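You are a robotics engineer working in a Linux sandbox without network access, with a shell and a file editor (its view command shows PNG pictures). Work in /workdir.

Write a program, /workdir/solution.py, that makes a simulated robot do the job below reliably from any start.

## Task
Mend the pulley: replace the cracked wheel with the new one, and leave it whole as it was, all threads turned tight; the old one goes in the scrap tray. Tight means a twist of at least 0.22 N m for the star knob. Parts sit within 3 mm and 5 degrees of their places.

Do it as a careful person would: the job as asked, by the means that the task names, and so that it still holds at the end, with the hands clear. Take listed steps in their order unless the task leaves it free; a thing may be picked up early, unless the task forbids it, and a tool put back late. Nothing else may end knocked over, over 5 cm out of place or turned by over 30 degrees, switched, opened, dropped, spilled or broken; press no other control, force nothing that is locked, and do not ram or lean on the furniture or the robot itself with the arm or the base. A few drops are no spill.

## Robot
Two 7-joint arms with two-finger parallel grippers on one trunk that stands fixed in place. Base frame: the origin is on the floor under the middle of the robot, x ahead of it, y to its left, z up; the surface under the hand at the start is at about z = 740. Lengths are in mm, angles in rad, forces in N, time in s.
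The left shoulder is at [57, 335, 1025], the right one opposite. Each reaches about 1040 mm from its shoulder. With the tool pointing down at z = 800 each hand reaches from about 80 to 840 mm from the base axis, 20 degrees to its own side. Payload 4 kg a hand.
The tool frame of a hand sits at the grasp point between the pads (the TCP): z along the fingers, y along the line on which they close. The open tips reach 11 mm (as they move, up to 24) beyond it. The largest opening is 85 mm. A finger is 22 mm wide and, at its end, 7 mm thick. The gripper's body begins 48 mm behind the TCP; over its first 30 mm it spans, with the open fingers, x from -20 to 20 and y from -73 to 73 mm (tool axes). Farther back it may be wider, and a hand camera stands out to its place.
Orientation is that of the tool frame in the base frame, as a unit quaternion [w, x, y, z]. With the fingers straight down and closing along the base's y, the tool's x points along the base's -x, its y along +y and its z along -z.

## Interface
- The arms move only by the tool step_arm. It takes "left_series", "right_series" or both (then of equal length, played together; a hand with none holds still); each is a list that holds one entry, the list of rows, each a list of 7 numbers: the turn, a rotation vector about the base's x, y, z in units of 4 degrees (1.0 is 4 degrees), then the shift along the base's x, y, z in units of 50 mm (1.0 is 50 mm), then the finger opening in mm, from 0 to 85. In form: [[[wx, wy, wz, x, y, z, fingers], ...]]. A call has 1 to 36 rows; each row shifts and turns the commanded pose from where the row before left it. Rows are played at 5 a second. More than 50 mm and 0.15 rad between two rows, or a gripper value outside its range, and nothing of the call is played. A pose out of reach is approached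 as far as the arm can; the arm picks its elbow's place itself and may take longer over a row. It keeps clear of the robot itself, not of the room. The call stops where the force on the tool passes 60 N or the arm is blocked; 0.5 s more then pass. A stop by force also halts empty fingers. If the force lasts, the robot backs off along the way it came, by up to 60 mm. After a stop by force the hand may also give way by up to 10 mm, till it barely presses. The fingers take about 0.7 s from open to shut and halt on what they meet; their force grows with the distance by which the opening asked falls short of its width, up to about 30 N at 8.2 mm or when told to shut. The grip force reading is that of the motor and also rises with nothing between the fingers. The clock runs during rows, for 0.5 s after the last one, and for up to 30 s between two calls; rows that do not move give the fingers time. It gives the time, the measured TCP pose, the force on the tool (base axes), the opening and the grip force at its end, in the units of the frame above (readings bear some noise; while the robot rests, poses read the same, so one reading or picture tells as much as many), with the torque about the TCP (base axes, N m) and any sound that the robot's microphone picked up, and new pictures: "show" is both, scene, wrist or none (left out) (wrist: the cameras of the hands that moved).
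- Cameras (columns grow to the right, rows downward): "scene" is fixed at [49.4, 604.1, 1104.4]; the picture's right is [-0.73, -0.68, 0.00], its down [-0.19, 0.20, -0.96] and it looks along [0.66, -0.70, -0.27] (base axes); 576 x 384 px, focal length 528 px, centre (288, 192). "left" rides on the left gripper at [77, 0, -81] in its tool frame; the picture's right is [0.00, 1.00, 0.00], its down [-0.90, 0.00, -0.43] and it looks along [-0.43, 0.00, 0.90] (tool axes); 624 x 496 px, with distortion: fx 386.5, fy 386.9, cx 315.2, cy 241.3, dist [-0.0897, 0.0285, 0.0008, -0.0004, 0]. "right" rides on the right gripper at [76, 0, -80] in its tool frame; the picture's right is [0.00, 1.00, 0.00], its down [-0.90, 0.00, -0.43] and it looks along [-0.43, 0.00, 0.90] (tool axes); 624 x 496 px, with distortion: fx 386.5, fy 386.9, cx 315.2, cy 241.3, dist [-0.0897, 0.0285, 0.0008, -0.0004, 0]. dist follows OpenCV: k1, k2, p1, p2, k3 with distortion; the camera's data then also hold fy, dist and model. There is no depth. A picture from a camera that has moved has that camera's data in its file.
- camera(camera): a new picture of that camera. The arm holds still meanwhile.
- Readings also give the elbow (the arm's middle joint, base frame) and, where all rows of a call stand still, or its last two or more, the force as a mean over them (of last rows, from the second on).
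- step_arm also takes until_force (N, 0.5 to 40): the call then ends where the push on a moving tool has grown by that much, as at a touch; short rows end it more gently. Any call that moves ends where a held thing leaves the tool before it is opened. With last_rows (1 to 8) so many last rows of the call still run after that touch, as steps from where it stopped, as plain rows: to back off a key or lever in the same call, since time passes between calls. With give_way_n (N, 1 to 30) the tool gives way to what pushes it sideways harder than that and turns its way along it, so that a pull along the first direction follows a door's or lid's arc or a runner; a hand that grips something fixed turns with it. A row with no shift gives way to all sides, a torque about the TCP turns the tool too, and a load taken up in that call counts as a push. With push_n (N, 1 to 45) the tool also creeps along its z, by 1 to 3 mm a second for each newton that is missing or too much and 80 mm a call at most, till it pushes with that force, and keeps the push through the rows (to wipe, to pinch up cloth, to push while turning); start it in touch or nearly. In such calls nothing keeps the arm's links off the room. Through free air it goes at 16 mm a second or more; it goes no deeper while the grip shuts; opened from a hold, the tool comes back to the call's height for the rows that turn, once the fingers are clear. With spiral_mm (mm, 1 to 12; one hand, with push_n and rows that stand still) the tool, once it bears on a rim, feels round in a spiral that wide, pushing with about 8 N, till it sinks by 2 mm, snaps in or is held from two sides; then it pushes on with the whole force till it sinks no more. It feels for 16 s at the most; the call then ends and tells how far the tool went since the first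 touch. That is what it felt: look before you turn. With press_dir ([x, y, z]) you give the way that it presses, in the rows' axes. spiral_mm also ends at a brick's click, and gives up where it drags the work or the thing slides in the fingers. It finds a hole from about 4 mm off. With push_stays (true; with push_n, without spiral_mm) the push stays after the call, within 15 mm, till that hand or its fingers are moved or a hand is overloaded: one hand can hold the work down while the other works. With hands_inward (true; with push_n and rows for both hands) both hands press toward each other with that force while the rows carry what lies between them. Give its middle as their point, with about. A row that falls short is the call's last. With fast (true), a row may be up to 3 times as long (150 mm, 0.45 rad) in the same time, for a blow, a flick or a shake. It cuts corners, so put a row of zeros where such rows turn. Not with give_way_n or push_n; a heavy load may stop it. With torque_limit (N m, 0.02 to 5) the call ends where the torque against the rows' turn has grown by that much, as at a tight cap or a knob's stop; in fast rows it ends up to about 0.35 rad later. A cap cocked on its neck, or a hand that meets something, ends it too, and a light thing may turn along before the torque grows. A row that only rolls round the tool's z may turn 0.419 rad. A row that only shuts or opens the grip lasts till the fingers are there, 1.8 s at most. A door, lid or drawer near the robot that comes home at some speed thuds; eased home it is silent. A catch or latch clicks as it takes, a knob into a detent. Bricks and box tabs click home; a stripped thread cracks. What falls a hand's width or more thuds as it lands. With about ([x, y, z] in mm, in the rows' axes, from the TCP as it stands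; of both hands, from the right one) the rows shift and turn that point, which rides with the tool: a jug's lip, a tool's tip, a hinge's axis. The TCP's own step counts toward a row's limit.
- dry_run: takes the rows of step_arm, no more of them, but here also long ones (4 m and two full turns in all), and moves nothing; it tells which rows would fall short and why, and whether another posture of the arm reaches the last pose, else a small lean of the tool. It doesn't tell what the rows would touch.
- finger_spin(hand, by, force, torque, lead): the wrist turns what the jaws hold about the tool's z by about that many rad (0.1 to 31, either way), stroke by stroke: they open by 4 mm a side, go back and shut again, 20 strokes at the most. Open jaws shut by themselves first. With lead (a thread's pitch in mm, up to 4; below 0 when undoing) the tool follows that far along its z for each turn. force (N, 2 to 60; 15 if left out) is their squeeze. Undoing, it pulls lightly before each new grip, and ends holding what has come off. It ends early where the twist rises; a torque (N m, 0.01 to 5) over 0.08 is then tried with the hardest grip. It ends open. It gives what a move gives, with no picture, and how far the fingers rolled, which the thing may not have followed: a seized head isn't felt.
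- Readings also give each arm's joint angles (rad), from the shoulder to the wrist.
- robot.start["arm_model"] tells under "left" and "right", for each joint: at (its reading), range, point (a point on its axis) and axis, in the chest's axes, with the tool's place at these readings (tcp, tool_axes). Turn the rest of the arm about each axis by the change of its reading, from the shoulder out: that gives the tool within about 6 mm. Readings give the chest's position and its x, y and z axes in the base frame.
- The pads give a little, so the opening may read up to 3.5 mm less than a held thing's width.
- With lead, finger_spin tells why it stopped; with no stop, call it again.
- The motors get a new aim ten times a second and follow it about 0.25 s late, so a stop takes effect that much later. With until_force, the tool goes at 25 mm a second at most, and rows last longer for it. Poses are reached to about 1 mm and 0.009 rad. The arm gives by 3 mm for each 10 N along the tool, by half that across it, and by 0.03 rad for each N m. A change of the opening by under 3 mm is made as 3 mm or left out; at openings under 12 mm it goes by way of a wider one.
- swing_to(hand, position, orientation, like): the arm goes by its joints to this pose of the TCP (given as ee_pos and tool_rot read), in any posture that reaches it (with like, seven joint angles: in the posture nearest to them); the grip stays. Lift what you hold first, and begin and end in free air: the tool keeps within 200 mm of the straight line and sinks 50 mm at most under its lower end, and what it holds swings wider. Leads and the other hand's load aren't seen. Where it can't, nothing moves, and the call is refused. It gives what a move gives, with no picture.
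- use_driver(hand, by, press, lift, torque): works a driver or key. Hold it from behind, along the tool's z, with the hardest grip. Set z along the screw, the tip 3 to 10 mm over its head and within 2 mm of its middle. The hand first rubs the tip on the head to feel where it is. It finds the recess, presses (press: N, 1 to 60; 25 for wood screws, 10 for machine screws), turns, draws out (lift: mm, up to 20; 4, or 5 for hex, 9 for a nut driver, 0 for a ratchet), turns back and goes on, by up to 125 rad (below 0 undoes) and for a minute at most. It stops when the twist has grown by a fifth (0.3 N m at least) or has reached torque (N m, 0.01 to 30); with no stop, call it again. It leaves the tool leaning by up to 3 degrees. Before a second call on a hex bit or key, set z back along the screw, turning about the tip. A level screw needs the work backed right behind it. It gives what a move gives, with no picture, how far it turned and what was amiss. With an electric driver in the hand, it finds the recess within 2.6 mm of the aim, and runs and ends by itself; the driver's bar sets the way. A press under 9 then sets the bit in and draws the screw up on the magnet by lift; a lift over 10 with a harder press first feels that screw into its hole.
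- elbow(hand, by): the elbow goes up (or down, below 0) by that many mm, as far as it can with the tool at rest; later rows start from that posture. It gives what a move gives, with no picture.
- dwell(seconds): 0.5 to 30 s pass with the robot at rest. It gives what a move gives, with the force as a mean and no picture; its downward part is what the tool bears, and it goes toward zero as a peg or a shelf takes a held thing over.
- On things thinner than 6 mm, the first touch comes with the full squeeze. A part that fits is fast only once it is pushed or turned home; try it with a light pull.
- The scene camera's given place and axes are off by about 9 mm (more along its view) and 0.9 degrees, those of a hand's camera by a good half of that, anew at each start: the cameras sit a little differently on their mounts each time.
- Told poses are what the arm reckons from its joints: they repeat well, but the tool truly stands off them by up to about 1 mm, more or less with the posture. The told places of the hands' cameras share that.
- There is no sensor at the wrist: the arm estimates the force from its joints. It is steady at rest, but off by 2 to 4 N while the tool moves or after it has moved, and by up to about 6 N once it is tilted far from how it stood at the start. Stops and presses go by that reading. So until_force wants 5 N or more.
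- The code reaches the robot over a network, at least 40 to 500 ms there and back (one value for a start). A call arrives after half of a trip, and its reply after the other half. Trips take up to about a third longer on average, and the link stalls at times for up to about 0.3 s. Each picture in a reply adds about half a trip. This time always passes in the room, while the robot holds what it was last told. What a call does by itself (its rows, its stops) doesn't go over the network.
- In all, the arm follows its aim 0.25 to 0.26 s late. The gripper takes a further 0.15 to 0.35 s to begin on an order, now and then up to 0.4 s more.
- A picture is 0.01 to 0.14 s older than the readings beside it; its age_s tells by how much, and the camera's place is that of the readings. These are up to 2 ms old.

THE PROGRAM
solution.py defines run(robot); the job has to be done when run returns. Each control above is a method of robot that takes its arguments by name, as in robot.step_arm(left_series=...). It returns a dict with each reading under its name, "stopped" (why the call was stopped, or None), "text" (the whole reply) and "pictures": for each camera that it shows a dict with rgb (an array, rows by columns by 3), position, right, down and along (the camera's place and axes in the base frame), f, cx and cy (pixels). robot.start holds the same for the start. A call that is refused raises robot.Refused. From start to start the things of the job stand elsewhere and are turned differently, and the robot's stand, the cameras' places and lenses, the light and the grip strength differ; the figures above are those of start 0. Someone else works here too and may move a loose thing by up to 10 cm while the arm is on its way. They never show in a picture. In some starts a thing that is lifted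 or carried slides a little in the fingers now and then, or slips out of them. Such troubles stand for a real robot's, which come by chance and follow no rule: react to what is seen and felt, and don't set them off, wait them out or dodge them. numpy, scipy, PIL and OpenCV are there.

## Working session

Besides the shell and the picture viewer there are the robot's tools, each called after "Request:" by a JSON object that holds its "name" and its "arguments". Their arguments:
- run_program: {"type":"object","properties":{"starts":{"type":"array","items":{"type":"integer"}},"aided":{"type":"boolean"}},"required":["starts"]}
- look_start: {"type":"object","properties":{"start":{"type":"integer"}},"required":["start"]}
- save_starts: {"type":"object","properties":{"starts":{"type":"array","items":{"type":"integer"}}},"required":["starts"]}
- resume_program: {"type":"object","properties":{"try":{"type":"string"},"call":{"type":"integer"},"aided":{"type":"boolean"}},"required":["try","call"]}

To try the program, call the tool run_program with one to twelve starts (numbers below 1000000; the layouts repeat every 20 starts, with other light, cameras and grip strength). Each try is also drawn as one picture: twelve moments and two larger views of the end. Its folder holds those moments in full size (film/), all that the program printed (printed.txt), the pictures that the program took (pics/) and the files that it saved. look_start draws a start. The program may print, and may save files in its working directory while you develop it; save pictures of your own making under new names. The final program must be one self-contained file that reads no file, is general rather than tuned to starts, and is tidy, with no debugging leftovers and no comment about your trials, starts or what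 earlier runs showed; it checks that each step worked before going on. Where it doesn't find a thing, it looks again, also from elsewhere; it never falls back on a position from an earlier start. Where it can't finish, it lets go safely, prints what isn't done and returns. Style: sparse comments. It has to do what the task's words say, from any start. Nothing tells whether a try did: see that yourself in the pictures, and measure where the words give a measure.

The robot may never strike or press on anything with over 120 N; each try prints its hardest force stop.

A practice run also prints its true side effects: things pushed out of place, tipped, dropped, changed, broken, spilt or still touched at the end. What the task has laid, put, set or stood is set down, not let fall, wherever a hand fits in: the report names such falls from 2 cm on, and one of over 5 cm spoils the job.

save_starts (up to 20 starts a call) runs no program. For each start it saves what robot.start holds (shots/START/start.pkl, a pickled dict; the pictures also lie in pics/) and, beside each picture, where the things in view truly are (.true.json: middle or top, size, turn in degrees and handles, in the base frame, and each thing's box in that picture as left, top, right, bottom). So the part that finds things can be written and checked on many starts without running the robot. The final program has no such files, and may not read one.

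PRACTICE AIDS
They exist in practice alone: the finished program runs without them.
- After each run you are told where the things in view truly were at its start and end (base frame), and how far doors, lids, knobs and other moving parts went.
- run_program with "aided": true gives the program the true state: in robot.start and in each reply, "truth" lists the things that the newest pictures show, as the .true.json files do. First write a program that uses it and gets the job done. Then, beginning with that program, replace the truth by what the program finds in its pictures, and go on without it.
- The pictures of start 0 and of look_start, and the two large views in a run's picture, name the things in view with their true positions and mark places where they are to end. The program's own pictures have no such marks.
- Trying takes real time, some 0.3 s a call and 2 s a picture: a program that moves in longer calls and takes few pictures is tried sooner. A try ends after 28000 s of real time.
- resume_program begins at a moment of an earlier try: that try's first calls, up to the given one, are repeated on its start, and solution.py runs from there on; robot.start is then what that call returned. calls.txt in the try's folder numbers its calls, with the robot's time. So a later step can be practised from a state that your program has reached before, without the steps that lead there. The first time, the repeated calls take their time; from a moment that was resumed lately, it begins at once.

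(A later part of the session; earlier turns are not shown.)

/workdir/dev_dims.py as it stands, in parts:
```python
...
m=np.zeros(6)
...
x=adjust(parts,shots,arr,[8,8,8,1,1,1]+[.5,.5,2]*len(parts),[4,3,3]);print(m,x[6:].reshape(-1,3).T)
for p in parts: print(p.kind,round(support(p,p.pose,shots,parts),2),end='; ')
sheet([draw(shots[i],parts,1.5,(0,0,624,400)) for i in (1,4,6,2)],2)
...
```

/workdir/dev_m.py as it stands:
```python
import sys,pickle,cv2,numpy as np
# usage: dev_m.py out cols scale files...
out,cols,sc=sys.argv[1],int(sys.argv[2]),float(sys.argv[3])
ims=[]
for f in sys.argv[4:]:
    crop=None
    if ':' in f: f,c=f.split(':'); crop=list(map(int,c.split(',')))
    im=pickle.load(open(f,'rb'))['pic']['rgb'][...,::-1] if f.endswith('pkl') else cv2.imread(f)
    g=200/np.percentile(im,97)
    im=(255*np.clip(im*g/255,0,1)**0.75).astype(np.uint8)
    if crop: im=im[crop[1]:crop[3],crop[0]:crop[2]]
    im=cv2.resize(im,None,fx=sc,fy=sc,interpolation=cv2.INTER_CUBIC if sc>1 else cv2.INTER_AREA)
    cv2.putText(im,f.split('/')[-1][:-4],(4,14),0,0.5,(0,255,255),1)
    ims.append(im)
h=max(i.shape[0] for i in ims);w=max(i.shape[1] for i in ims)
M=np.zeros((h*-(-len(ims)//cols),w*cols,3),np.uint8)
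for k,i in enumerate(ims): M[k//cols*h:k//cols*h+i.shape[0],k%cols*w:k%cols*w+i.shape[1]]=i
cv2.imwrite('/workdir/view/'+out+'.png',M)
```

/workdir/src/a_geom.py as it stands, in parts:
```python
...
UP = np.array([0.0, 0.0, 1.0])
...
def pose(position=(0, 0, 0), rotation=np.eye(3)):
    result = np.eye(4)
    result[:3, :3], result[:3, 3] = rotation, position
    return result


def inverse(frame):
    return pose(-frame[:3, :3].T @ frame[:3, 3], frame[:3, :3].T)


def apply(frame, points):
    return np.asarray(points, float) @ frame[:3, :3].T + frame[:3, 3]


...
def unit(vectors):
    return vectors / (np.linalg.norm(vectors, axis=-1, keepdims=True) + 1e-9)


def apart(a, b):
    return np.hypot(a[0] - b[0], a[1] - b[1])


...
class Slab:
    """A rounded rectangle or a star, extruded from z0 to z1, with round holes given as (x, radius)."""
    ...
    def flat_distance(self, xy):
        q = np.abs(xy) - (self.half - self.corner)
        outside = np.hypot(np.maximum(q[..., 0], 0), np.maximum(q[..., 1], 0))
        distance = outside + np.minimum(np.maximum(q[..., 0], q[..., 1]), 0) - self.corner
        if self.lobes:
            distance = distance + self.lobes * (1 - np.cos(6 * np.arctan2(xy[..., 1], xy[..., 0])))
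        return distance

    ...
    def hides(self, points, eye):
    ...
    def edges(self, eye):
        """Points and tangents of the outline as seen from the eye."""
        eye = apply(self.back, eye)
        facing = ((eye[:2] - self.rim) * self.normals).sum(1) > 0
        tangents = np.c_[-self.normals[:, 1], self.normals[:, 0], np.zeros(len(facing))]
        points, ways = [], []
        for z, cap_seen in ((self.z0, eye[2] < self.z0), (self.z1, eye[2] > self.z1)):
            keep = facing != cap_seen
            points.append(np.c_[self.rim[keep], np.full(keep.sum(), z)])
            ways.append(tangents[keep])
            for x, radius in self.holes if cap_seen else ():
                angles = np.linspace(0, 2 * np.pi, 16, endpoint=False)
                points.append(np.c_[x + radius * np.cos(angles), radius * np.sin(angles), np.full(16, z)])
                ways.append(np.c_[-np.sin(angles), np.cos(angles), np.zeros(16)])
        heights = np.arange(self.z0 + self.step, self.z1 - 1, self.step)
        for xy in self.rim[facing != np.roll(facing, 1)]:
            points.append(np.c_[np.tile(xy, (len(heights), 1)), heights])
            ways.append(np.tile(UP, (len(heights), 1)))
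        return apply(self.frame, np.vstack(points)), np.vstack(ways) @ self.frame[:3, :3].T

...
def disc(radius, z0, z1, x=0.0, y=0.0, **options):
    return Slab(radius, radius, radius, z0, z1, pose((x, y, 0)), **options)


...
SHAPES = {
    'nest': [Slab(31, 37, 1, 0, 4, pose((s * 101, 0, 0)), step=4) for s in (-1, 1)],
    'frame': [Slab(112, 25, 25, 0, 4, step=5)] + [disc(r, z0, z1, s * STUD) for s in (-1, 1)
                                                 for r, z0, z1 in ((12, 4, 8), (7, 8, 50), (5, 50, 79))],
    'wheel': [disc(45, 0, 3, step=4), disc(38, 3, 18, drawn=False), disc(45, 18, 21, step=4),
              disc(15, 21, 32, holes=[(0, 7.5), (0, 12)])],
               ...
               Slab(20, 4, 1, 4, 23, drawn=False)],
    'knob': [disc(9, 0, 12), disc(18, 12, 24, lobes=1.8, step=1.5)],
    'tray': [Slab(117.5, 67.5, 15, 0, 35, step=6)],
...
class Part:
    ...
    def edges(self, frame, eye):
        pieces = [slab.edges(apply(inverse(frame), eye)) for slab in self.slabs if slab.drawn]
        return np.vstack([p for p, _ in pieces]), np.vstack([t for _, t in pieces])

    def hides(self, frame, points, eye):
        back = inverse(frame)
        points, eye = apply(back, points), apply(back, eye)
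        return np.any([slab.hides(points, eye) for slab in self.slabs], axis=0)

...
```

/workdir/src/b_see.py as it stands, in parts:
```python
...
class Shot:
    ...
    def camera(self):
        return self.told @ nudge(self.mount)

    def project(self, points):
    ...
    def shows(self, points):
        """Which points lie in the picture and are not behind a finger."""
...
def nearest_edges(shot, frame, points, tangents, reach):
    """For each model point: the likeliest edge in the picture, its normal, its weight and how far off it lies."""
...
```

```bash
cd /workdir && python3 dev_m.py a 5 0.6 $(for i in $(seq 0 19); do echo shots/$i/pics/000_left.png; done)
```

```text
(no output)
```

View /workdir/view/a.png

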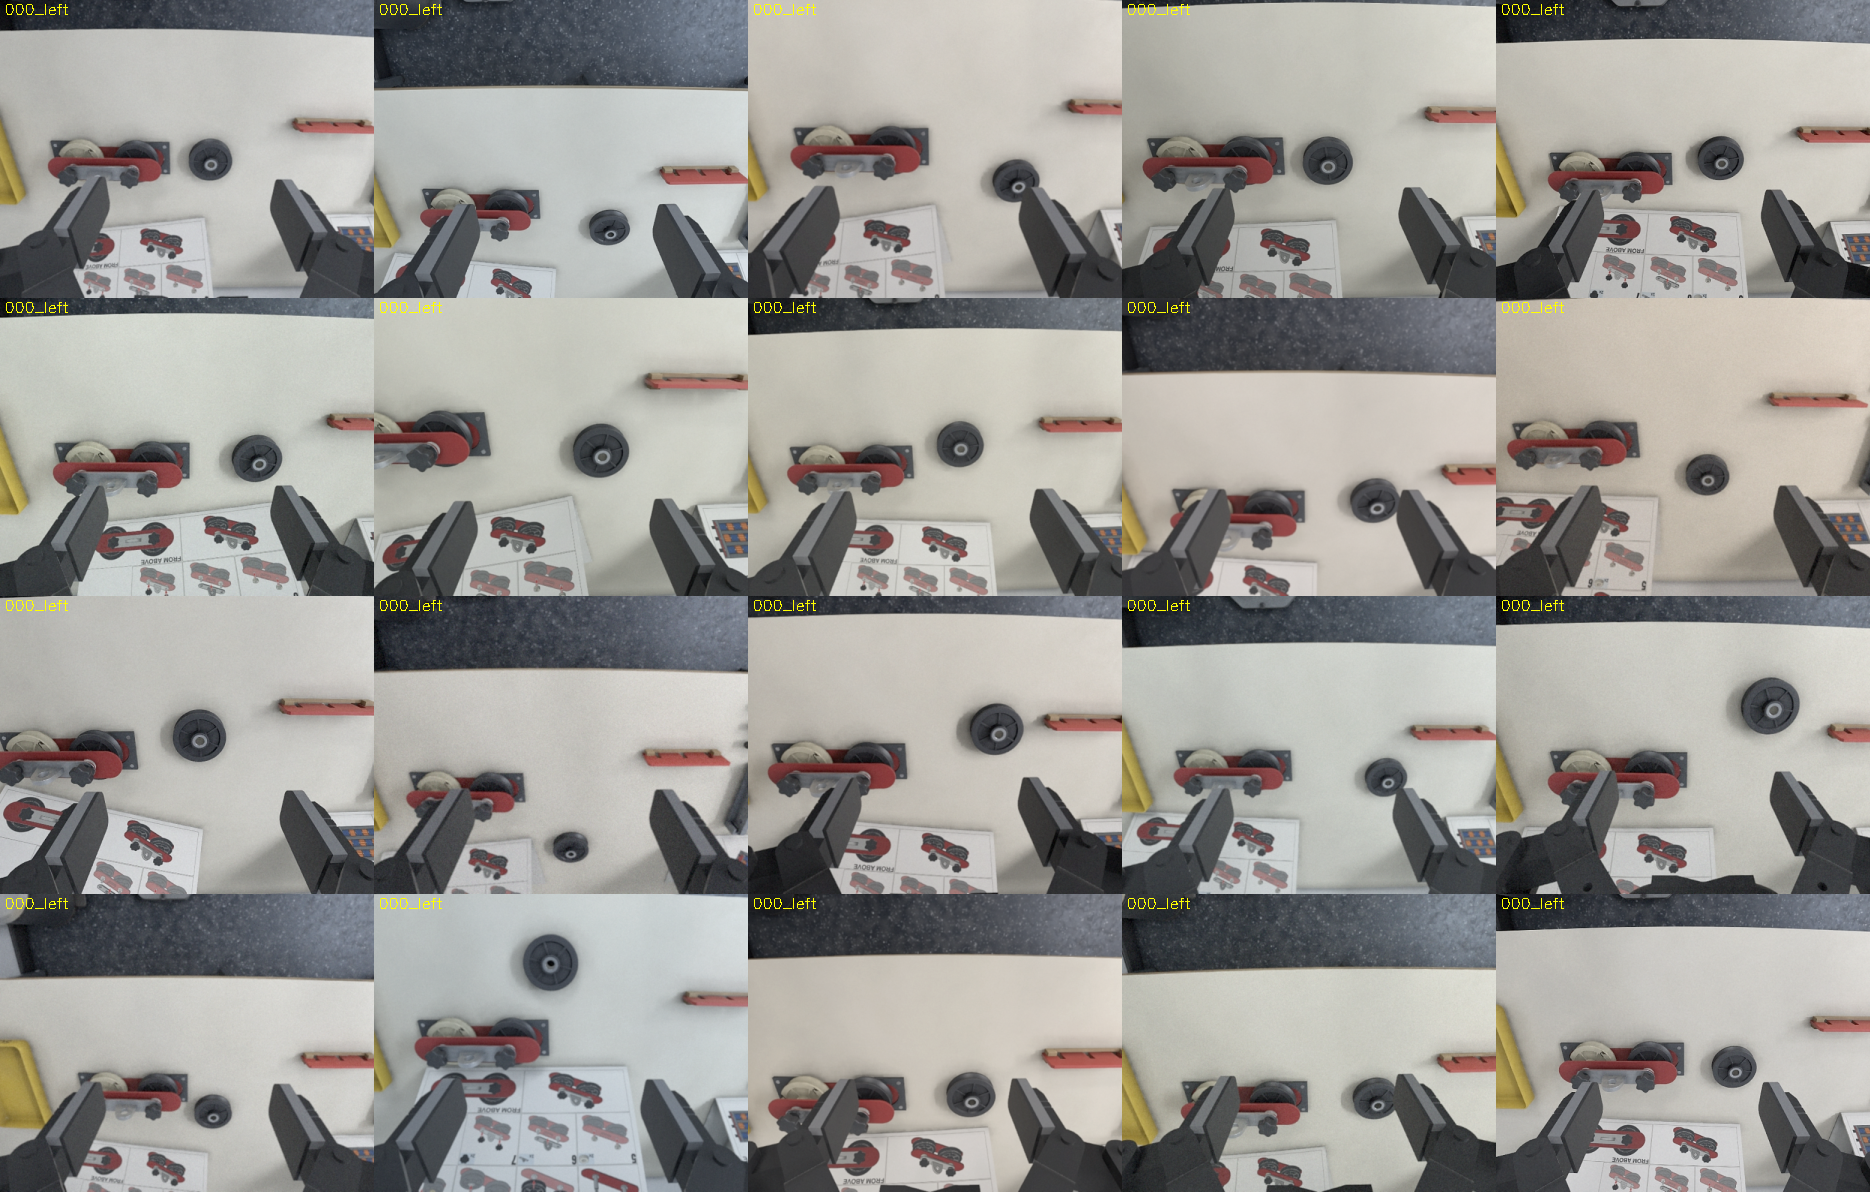

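```bash
cd /workdir && ls runs/002_start0/*.pkl | tr '\n' ' ' && python3 dev_m.py a 3 1.0 runs/006_start0/knobA_held.pkl runs/006_start0/hanger_held.pkl runs/006_start0/spA_held.pkl runs/006_start0/plate_held.pkl runs/006_start0/brass_held.pkl runs/006_start0/old_held.pkl
```

```text
runs/002_start0/leaf.pkl runs/002_start0/leaf2.pkl runs/002_start0/pul_a.pkl runs/002_start0/pul_b.pkl runs/002_start0/pul_side.pkl runs/002_start0/pul_side2.pkl runs/002_start0/wheel_side.pkl runs/002_start0/wheel_side2.pkl runs/002_start0/wheel_top.pkl 
```

View /workdir/view/a.png

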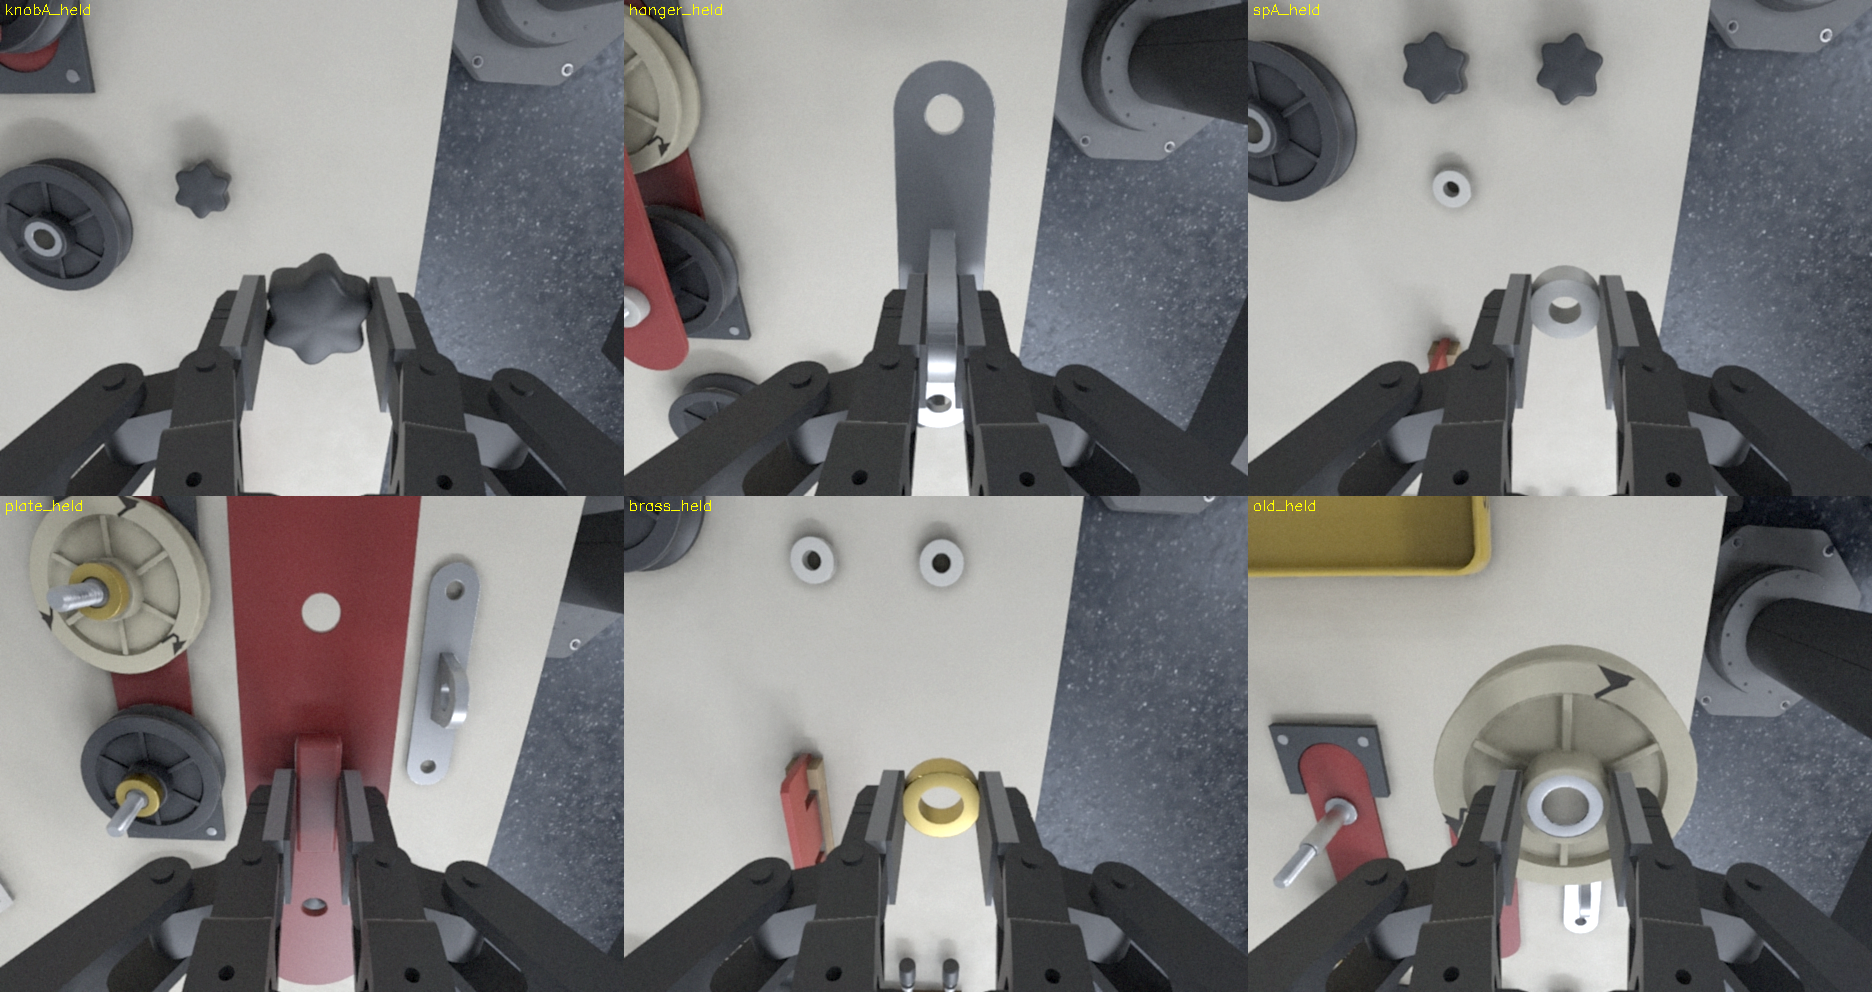

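```bash
cd /workdir && python3 - <<'EOF'
import re
s=open('src/a_geom.py').read()
s=s.replace("Slab(31, 37, 1, 0, 4, pose((s * 101, 0, 0)), step=4)","Slab(28.5, 37.5, 1, 0, 4, pose((s * 98, 0, 0)), step=4)")
s=s.replace("disc(45, 18, 21, step=4),","disc(45, 18, 21, holes=[(0, 35)], step=4),")
s=s.replace("disc(18, 12, 24, lobes=1.8, step=1.5)","disc(17.7, 12, 24, lobes=2.0, step=2)")
s=s.replace("""                angles = np.linspace(0, 2 * np.pi, 16, endpoint=False)
                points.append(np.c_[x + radius * np.cos(angles), radius * np.sin(angles), np.full(16, z)])
                ways.append(np.c_[-np.sin(angles), np.cos(angles), np.zeros(16)])""","""                spokes = circle(16 + int(radius / 2))
                points.append(radius * spokes + (x, 0, z))
                ways.append(np.cross(UP, spokes))""")
s=s.replace('''def apart(a, b):''','''def circle(count):
    angles = np.arange(count) * 2 * np.pi / count
    return np.c_[np.cos(angles), np.sin(angles), np.zeros(count)]


def apart(a, b):''')
open('src/a_geom.py','w').write(s)
EOF
cat > dev_dims2.py <<'EOF'
exec(open('dev_dims.py').read().split('for p in parts: print')[0])
def dims(parts,shots,m):
    rows=[];keys={}
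    for sh in shots:
        eye=sh.camera[:3,3]
        for j,p in enumerate(parts):
            for k,sl in enumerate(p.slabs):
                if not sl.drawn: continue
                pts,tan=sl.edges(apply(inverse(p.pose),eye)); w=apply(p.pose,pts)
                keep=sh.shows(w)
                for q in parts: keep&=~q.hides(q.pose,w,eye)
                if not keep.any(): continue
                pts,tan,w=pts[keep],tan[keep],w[keep]
                f,ac,wt,miss=nearest_edges(sh,p.pose,pts,tan,4)
                loc=apply(sl.back,pts); Rw=(p.pose@sl.frame)[:3,:3]
                fd=sl.flat_distance(loc[:,:2])
                n=np.c_[(sl.flat_distance(loc[:,:2]+[.01,0])-fd)/.01,(sl.flat_distance(loc[:,:2]+[0,.01])-fd)/.01,fd*0]
                cat=np.array(['r']*len(pts),object)
                if sl.half[0]!=sl.half[1]: cat[:]=np.where(np.abs(n[:,0])>.7,'a','b')
                for x,r in sl.holes:
                    h=np.abs(np.hypot(loc[:,0]-x,loc[:,1])-r)<.01; cat[h]='h%g'%r; n[h]=unit(np.c_[loc[h,0]-x,loc[h,1],0*loc[h,0]])
                u=sh.project(w)
                d=lambda v:((sh.project(w+.1*v)-u)*ac).sum(1)/.1
                dr,dz,dx,dy=d(n@Rw.T),d(Rw[:,2]),d(np.array([1,0,0])),d(np.array([0,1,0]))
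                dm=[]
                for a in range(6):
                    m[a]+=.01; dm.append(((sh.project(w)-u)*ac).sum(1)/.01); m[a]-=.01
                kk=k if p.kind not in('frame','nest') else (k-3 if k>3 else k)*(p.kind=='frame')
                for i in range(len(pts)):
                    e={(p.kind,kk,cat[i]):dr[i],('_',j,'x'):dx[i],('_',j,'y'):dy[i]}
                    for a in range(6): e[('_m',a,'')]=dm[a][i]
                    if abs(loc[i,2]-sl.z0)<.01: e[(p.kind,kk,'z0=%g'%sl.z0)]=dz[i]
                    if abs(loc[i,2]-sl.z1)<.01: e[(p.kind,kk,'z1=%g'%sl.z1)]=dz[i]
                    for key in e: keys.setdefault(key,len(keys))
                    rows.append((e,miss[i],wt[i]))
    A=np.zeros((len(rows),len(keys)))
    for i,(e,_,_) in enumerate(rows):
        for key,v in e.items(): A[i,keys[key]]=v
    b=np.array([r[1] for r in rows]);t=np.array([r[2] for r in rows]);x=np.zeros(len(keys))
    for sc in (3,2,1,.7,.5,.5,.5):
        w=t/(1+((A@x-b)/sc)**2); H=A.T@(A*w[:,None])+np.eye(len(keys))*.5; x=np.linalg.solve(H,A.T@(w*b))
    sd=np.sqrt(np.diag(np.linalg.inv(H)))
    last=None
    for key in sorted(keys):
        if key[0]=='_': continue
        if key[:2]!=last and key[0]!='_m' or key==('_m',0,''): print('\n',key[0],key[1],end=': ')
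        last=key[:2]; print('%s %+.2f(%.1f)'%(key[2],x[keys[key]],sd[keys[key]]),end='  ')
    print()
dims(parts,shots,m)
EOF
python3 dev_dims2.py; python3 dev_m.py a 2 1.5 runs/002_start0/pul_side.pkl:0,0,624,400 runs/002_start0/pul_side2.pkl:0,0,624,400 runs/002_start0/wheel_side.pkl:0,0,624,400 runs/002_start0/wheel_side2.pkl:0,0,624,400
```

```text
[-2.    6.32 -2.58  0.14  0.23 -1.01] 1.770115613937378
[-1.92  6.44 -2.31  0.12  0.2  -0.98] [[-0.41 -0.37  0.12  0.01  0.14  0.78  0.68  0.36 -0.37 -0.35 -0.18  0.2  -0.97 -0.44]
 [ 0.64  0.54  0.33  0.27  0.17  0.66  0.42  0.77 -0.15  0.33  0.5   0.33  0.17 -0.84]
 [ 0.34  0.46 -0.39 -0.21  0.09  0.12 -0.15 -0.16  0.1  -0.04  0.02  0.28  0.14 -0.54]]

 _m 0:  +0.06(0.1)   -0.12(0.1)   +0.68(0.2)   -0.01(0.0)   -0.02(0.0)   +0.00(0.0)  
 frame 0: a +0.29(0.2)  b -0.24(0.1)  z0=0 -0.04(0.3)  z1=4 -0.72(0.3)  
 frame 1: r -0.12(0.1)  z0=4 +2.35(0.4)  z1=8 +0.97(0.5)  
 frame 2: r +0.03(0.1)  z0=8 +0.32(0.5)  z1=50 -0.63(0.4)  
 frame 3: r +0.17(0.0)  z0=50 +0.66(0.3)  z1=79 -1.61(0.3)  
 hanger 0: a -0.37(0.2)  b -0.43(0.1)  h5.5 -0.56(0.1)  z0=0 -0.95(0.2)  z1=4 -0.31(0.2)  
 hanger 1: h9 -0.46(0.2)  r -0.67(0.2)  z0=-4 +0.12(0.1)  z1=4 +0.05(0.1)  
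 knob 0: r +0.46(0.3)  z0=0 +0.45(0.4)  
 knob 1: r -0.16(0.0)  z0=12 -1.61(0.2)  z1=24 -1.87(0.2)  
 nest 0: a -0.26(0.1)  b +0.36(0.1)  z0=0 +0.55(0.3)  z1=4 +0.91(0.2)  
 plate 0: a +0.67(0.1)  b -0.22(0.0)  h5.5 -0.22(0.1)  z0=0 +0.11(0.2)  z1=4 -0.79(0.2)  
 plate 1: a -0.36(0.2)  b -0.58(0.2)  z0=4 -0.00(0.4)  z1=12 -0.04(0.4)  
 ring 0: h7.5 -0.44(0.1)  r +0.24(0.1)  z0=0 +0.14(0.3)  z1=9 +0.06(0.2)  
 spacer 0: h5.5 -0.85(0.1)  r -0.31(0.1)  z0=0 +0.39(0.3)  z1=9 +0.29(0.2)  
 tray 0: a -0.39(0.3)  b +0.16(0.7)  z0=0 -0.13(0.3)  z1=35 -1.67(0.8)  
 wheel 0: r -0.52(0.1)  z0=0 +0.40(0.3)  z1=3 +0.55(0.9)  
 wheel 2: h35 -0.23(0.0)  r -0.50(0.1)  z0=18 -0.90(0.2)  z1=21 +0.52(0.2)  
 wheel 3: h12 +0.15(0.1)  h7.5 -0.41(0.1)  r -0.22(0.1)  z0=21 -2.10(0.2)  z1=32 -0.47(0.2)  
```

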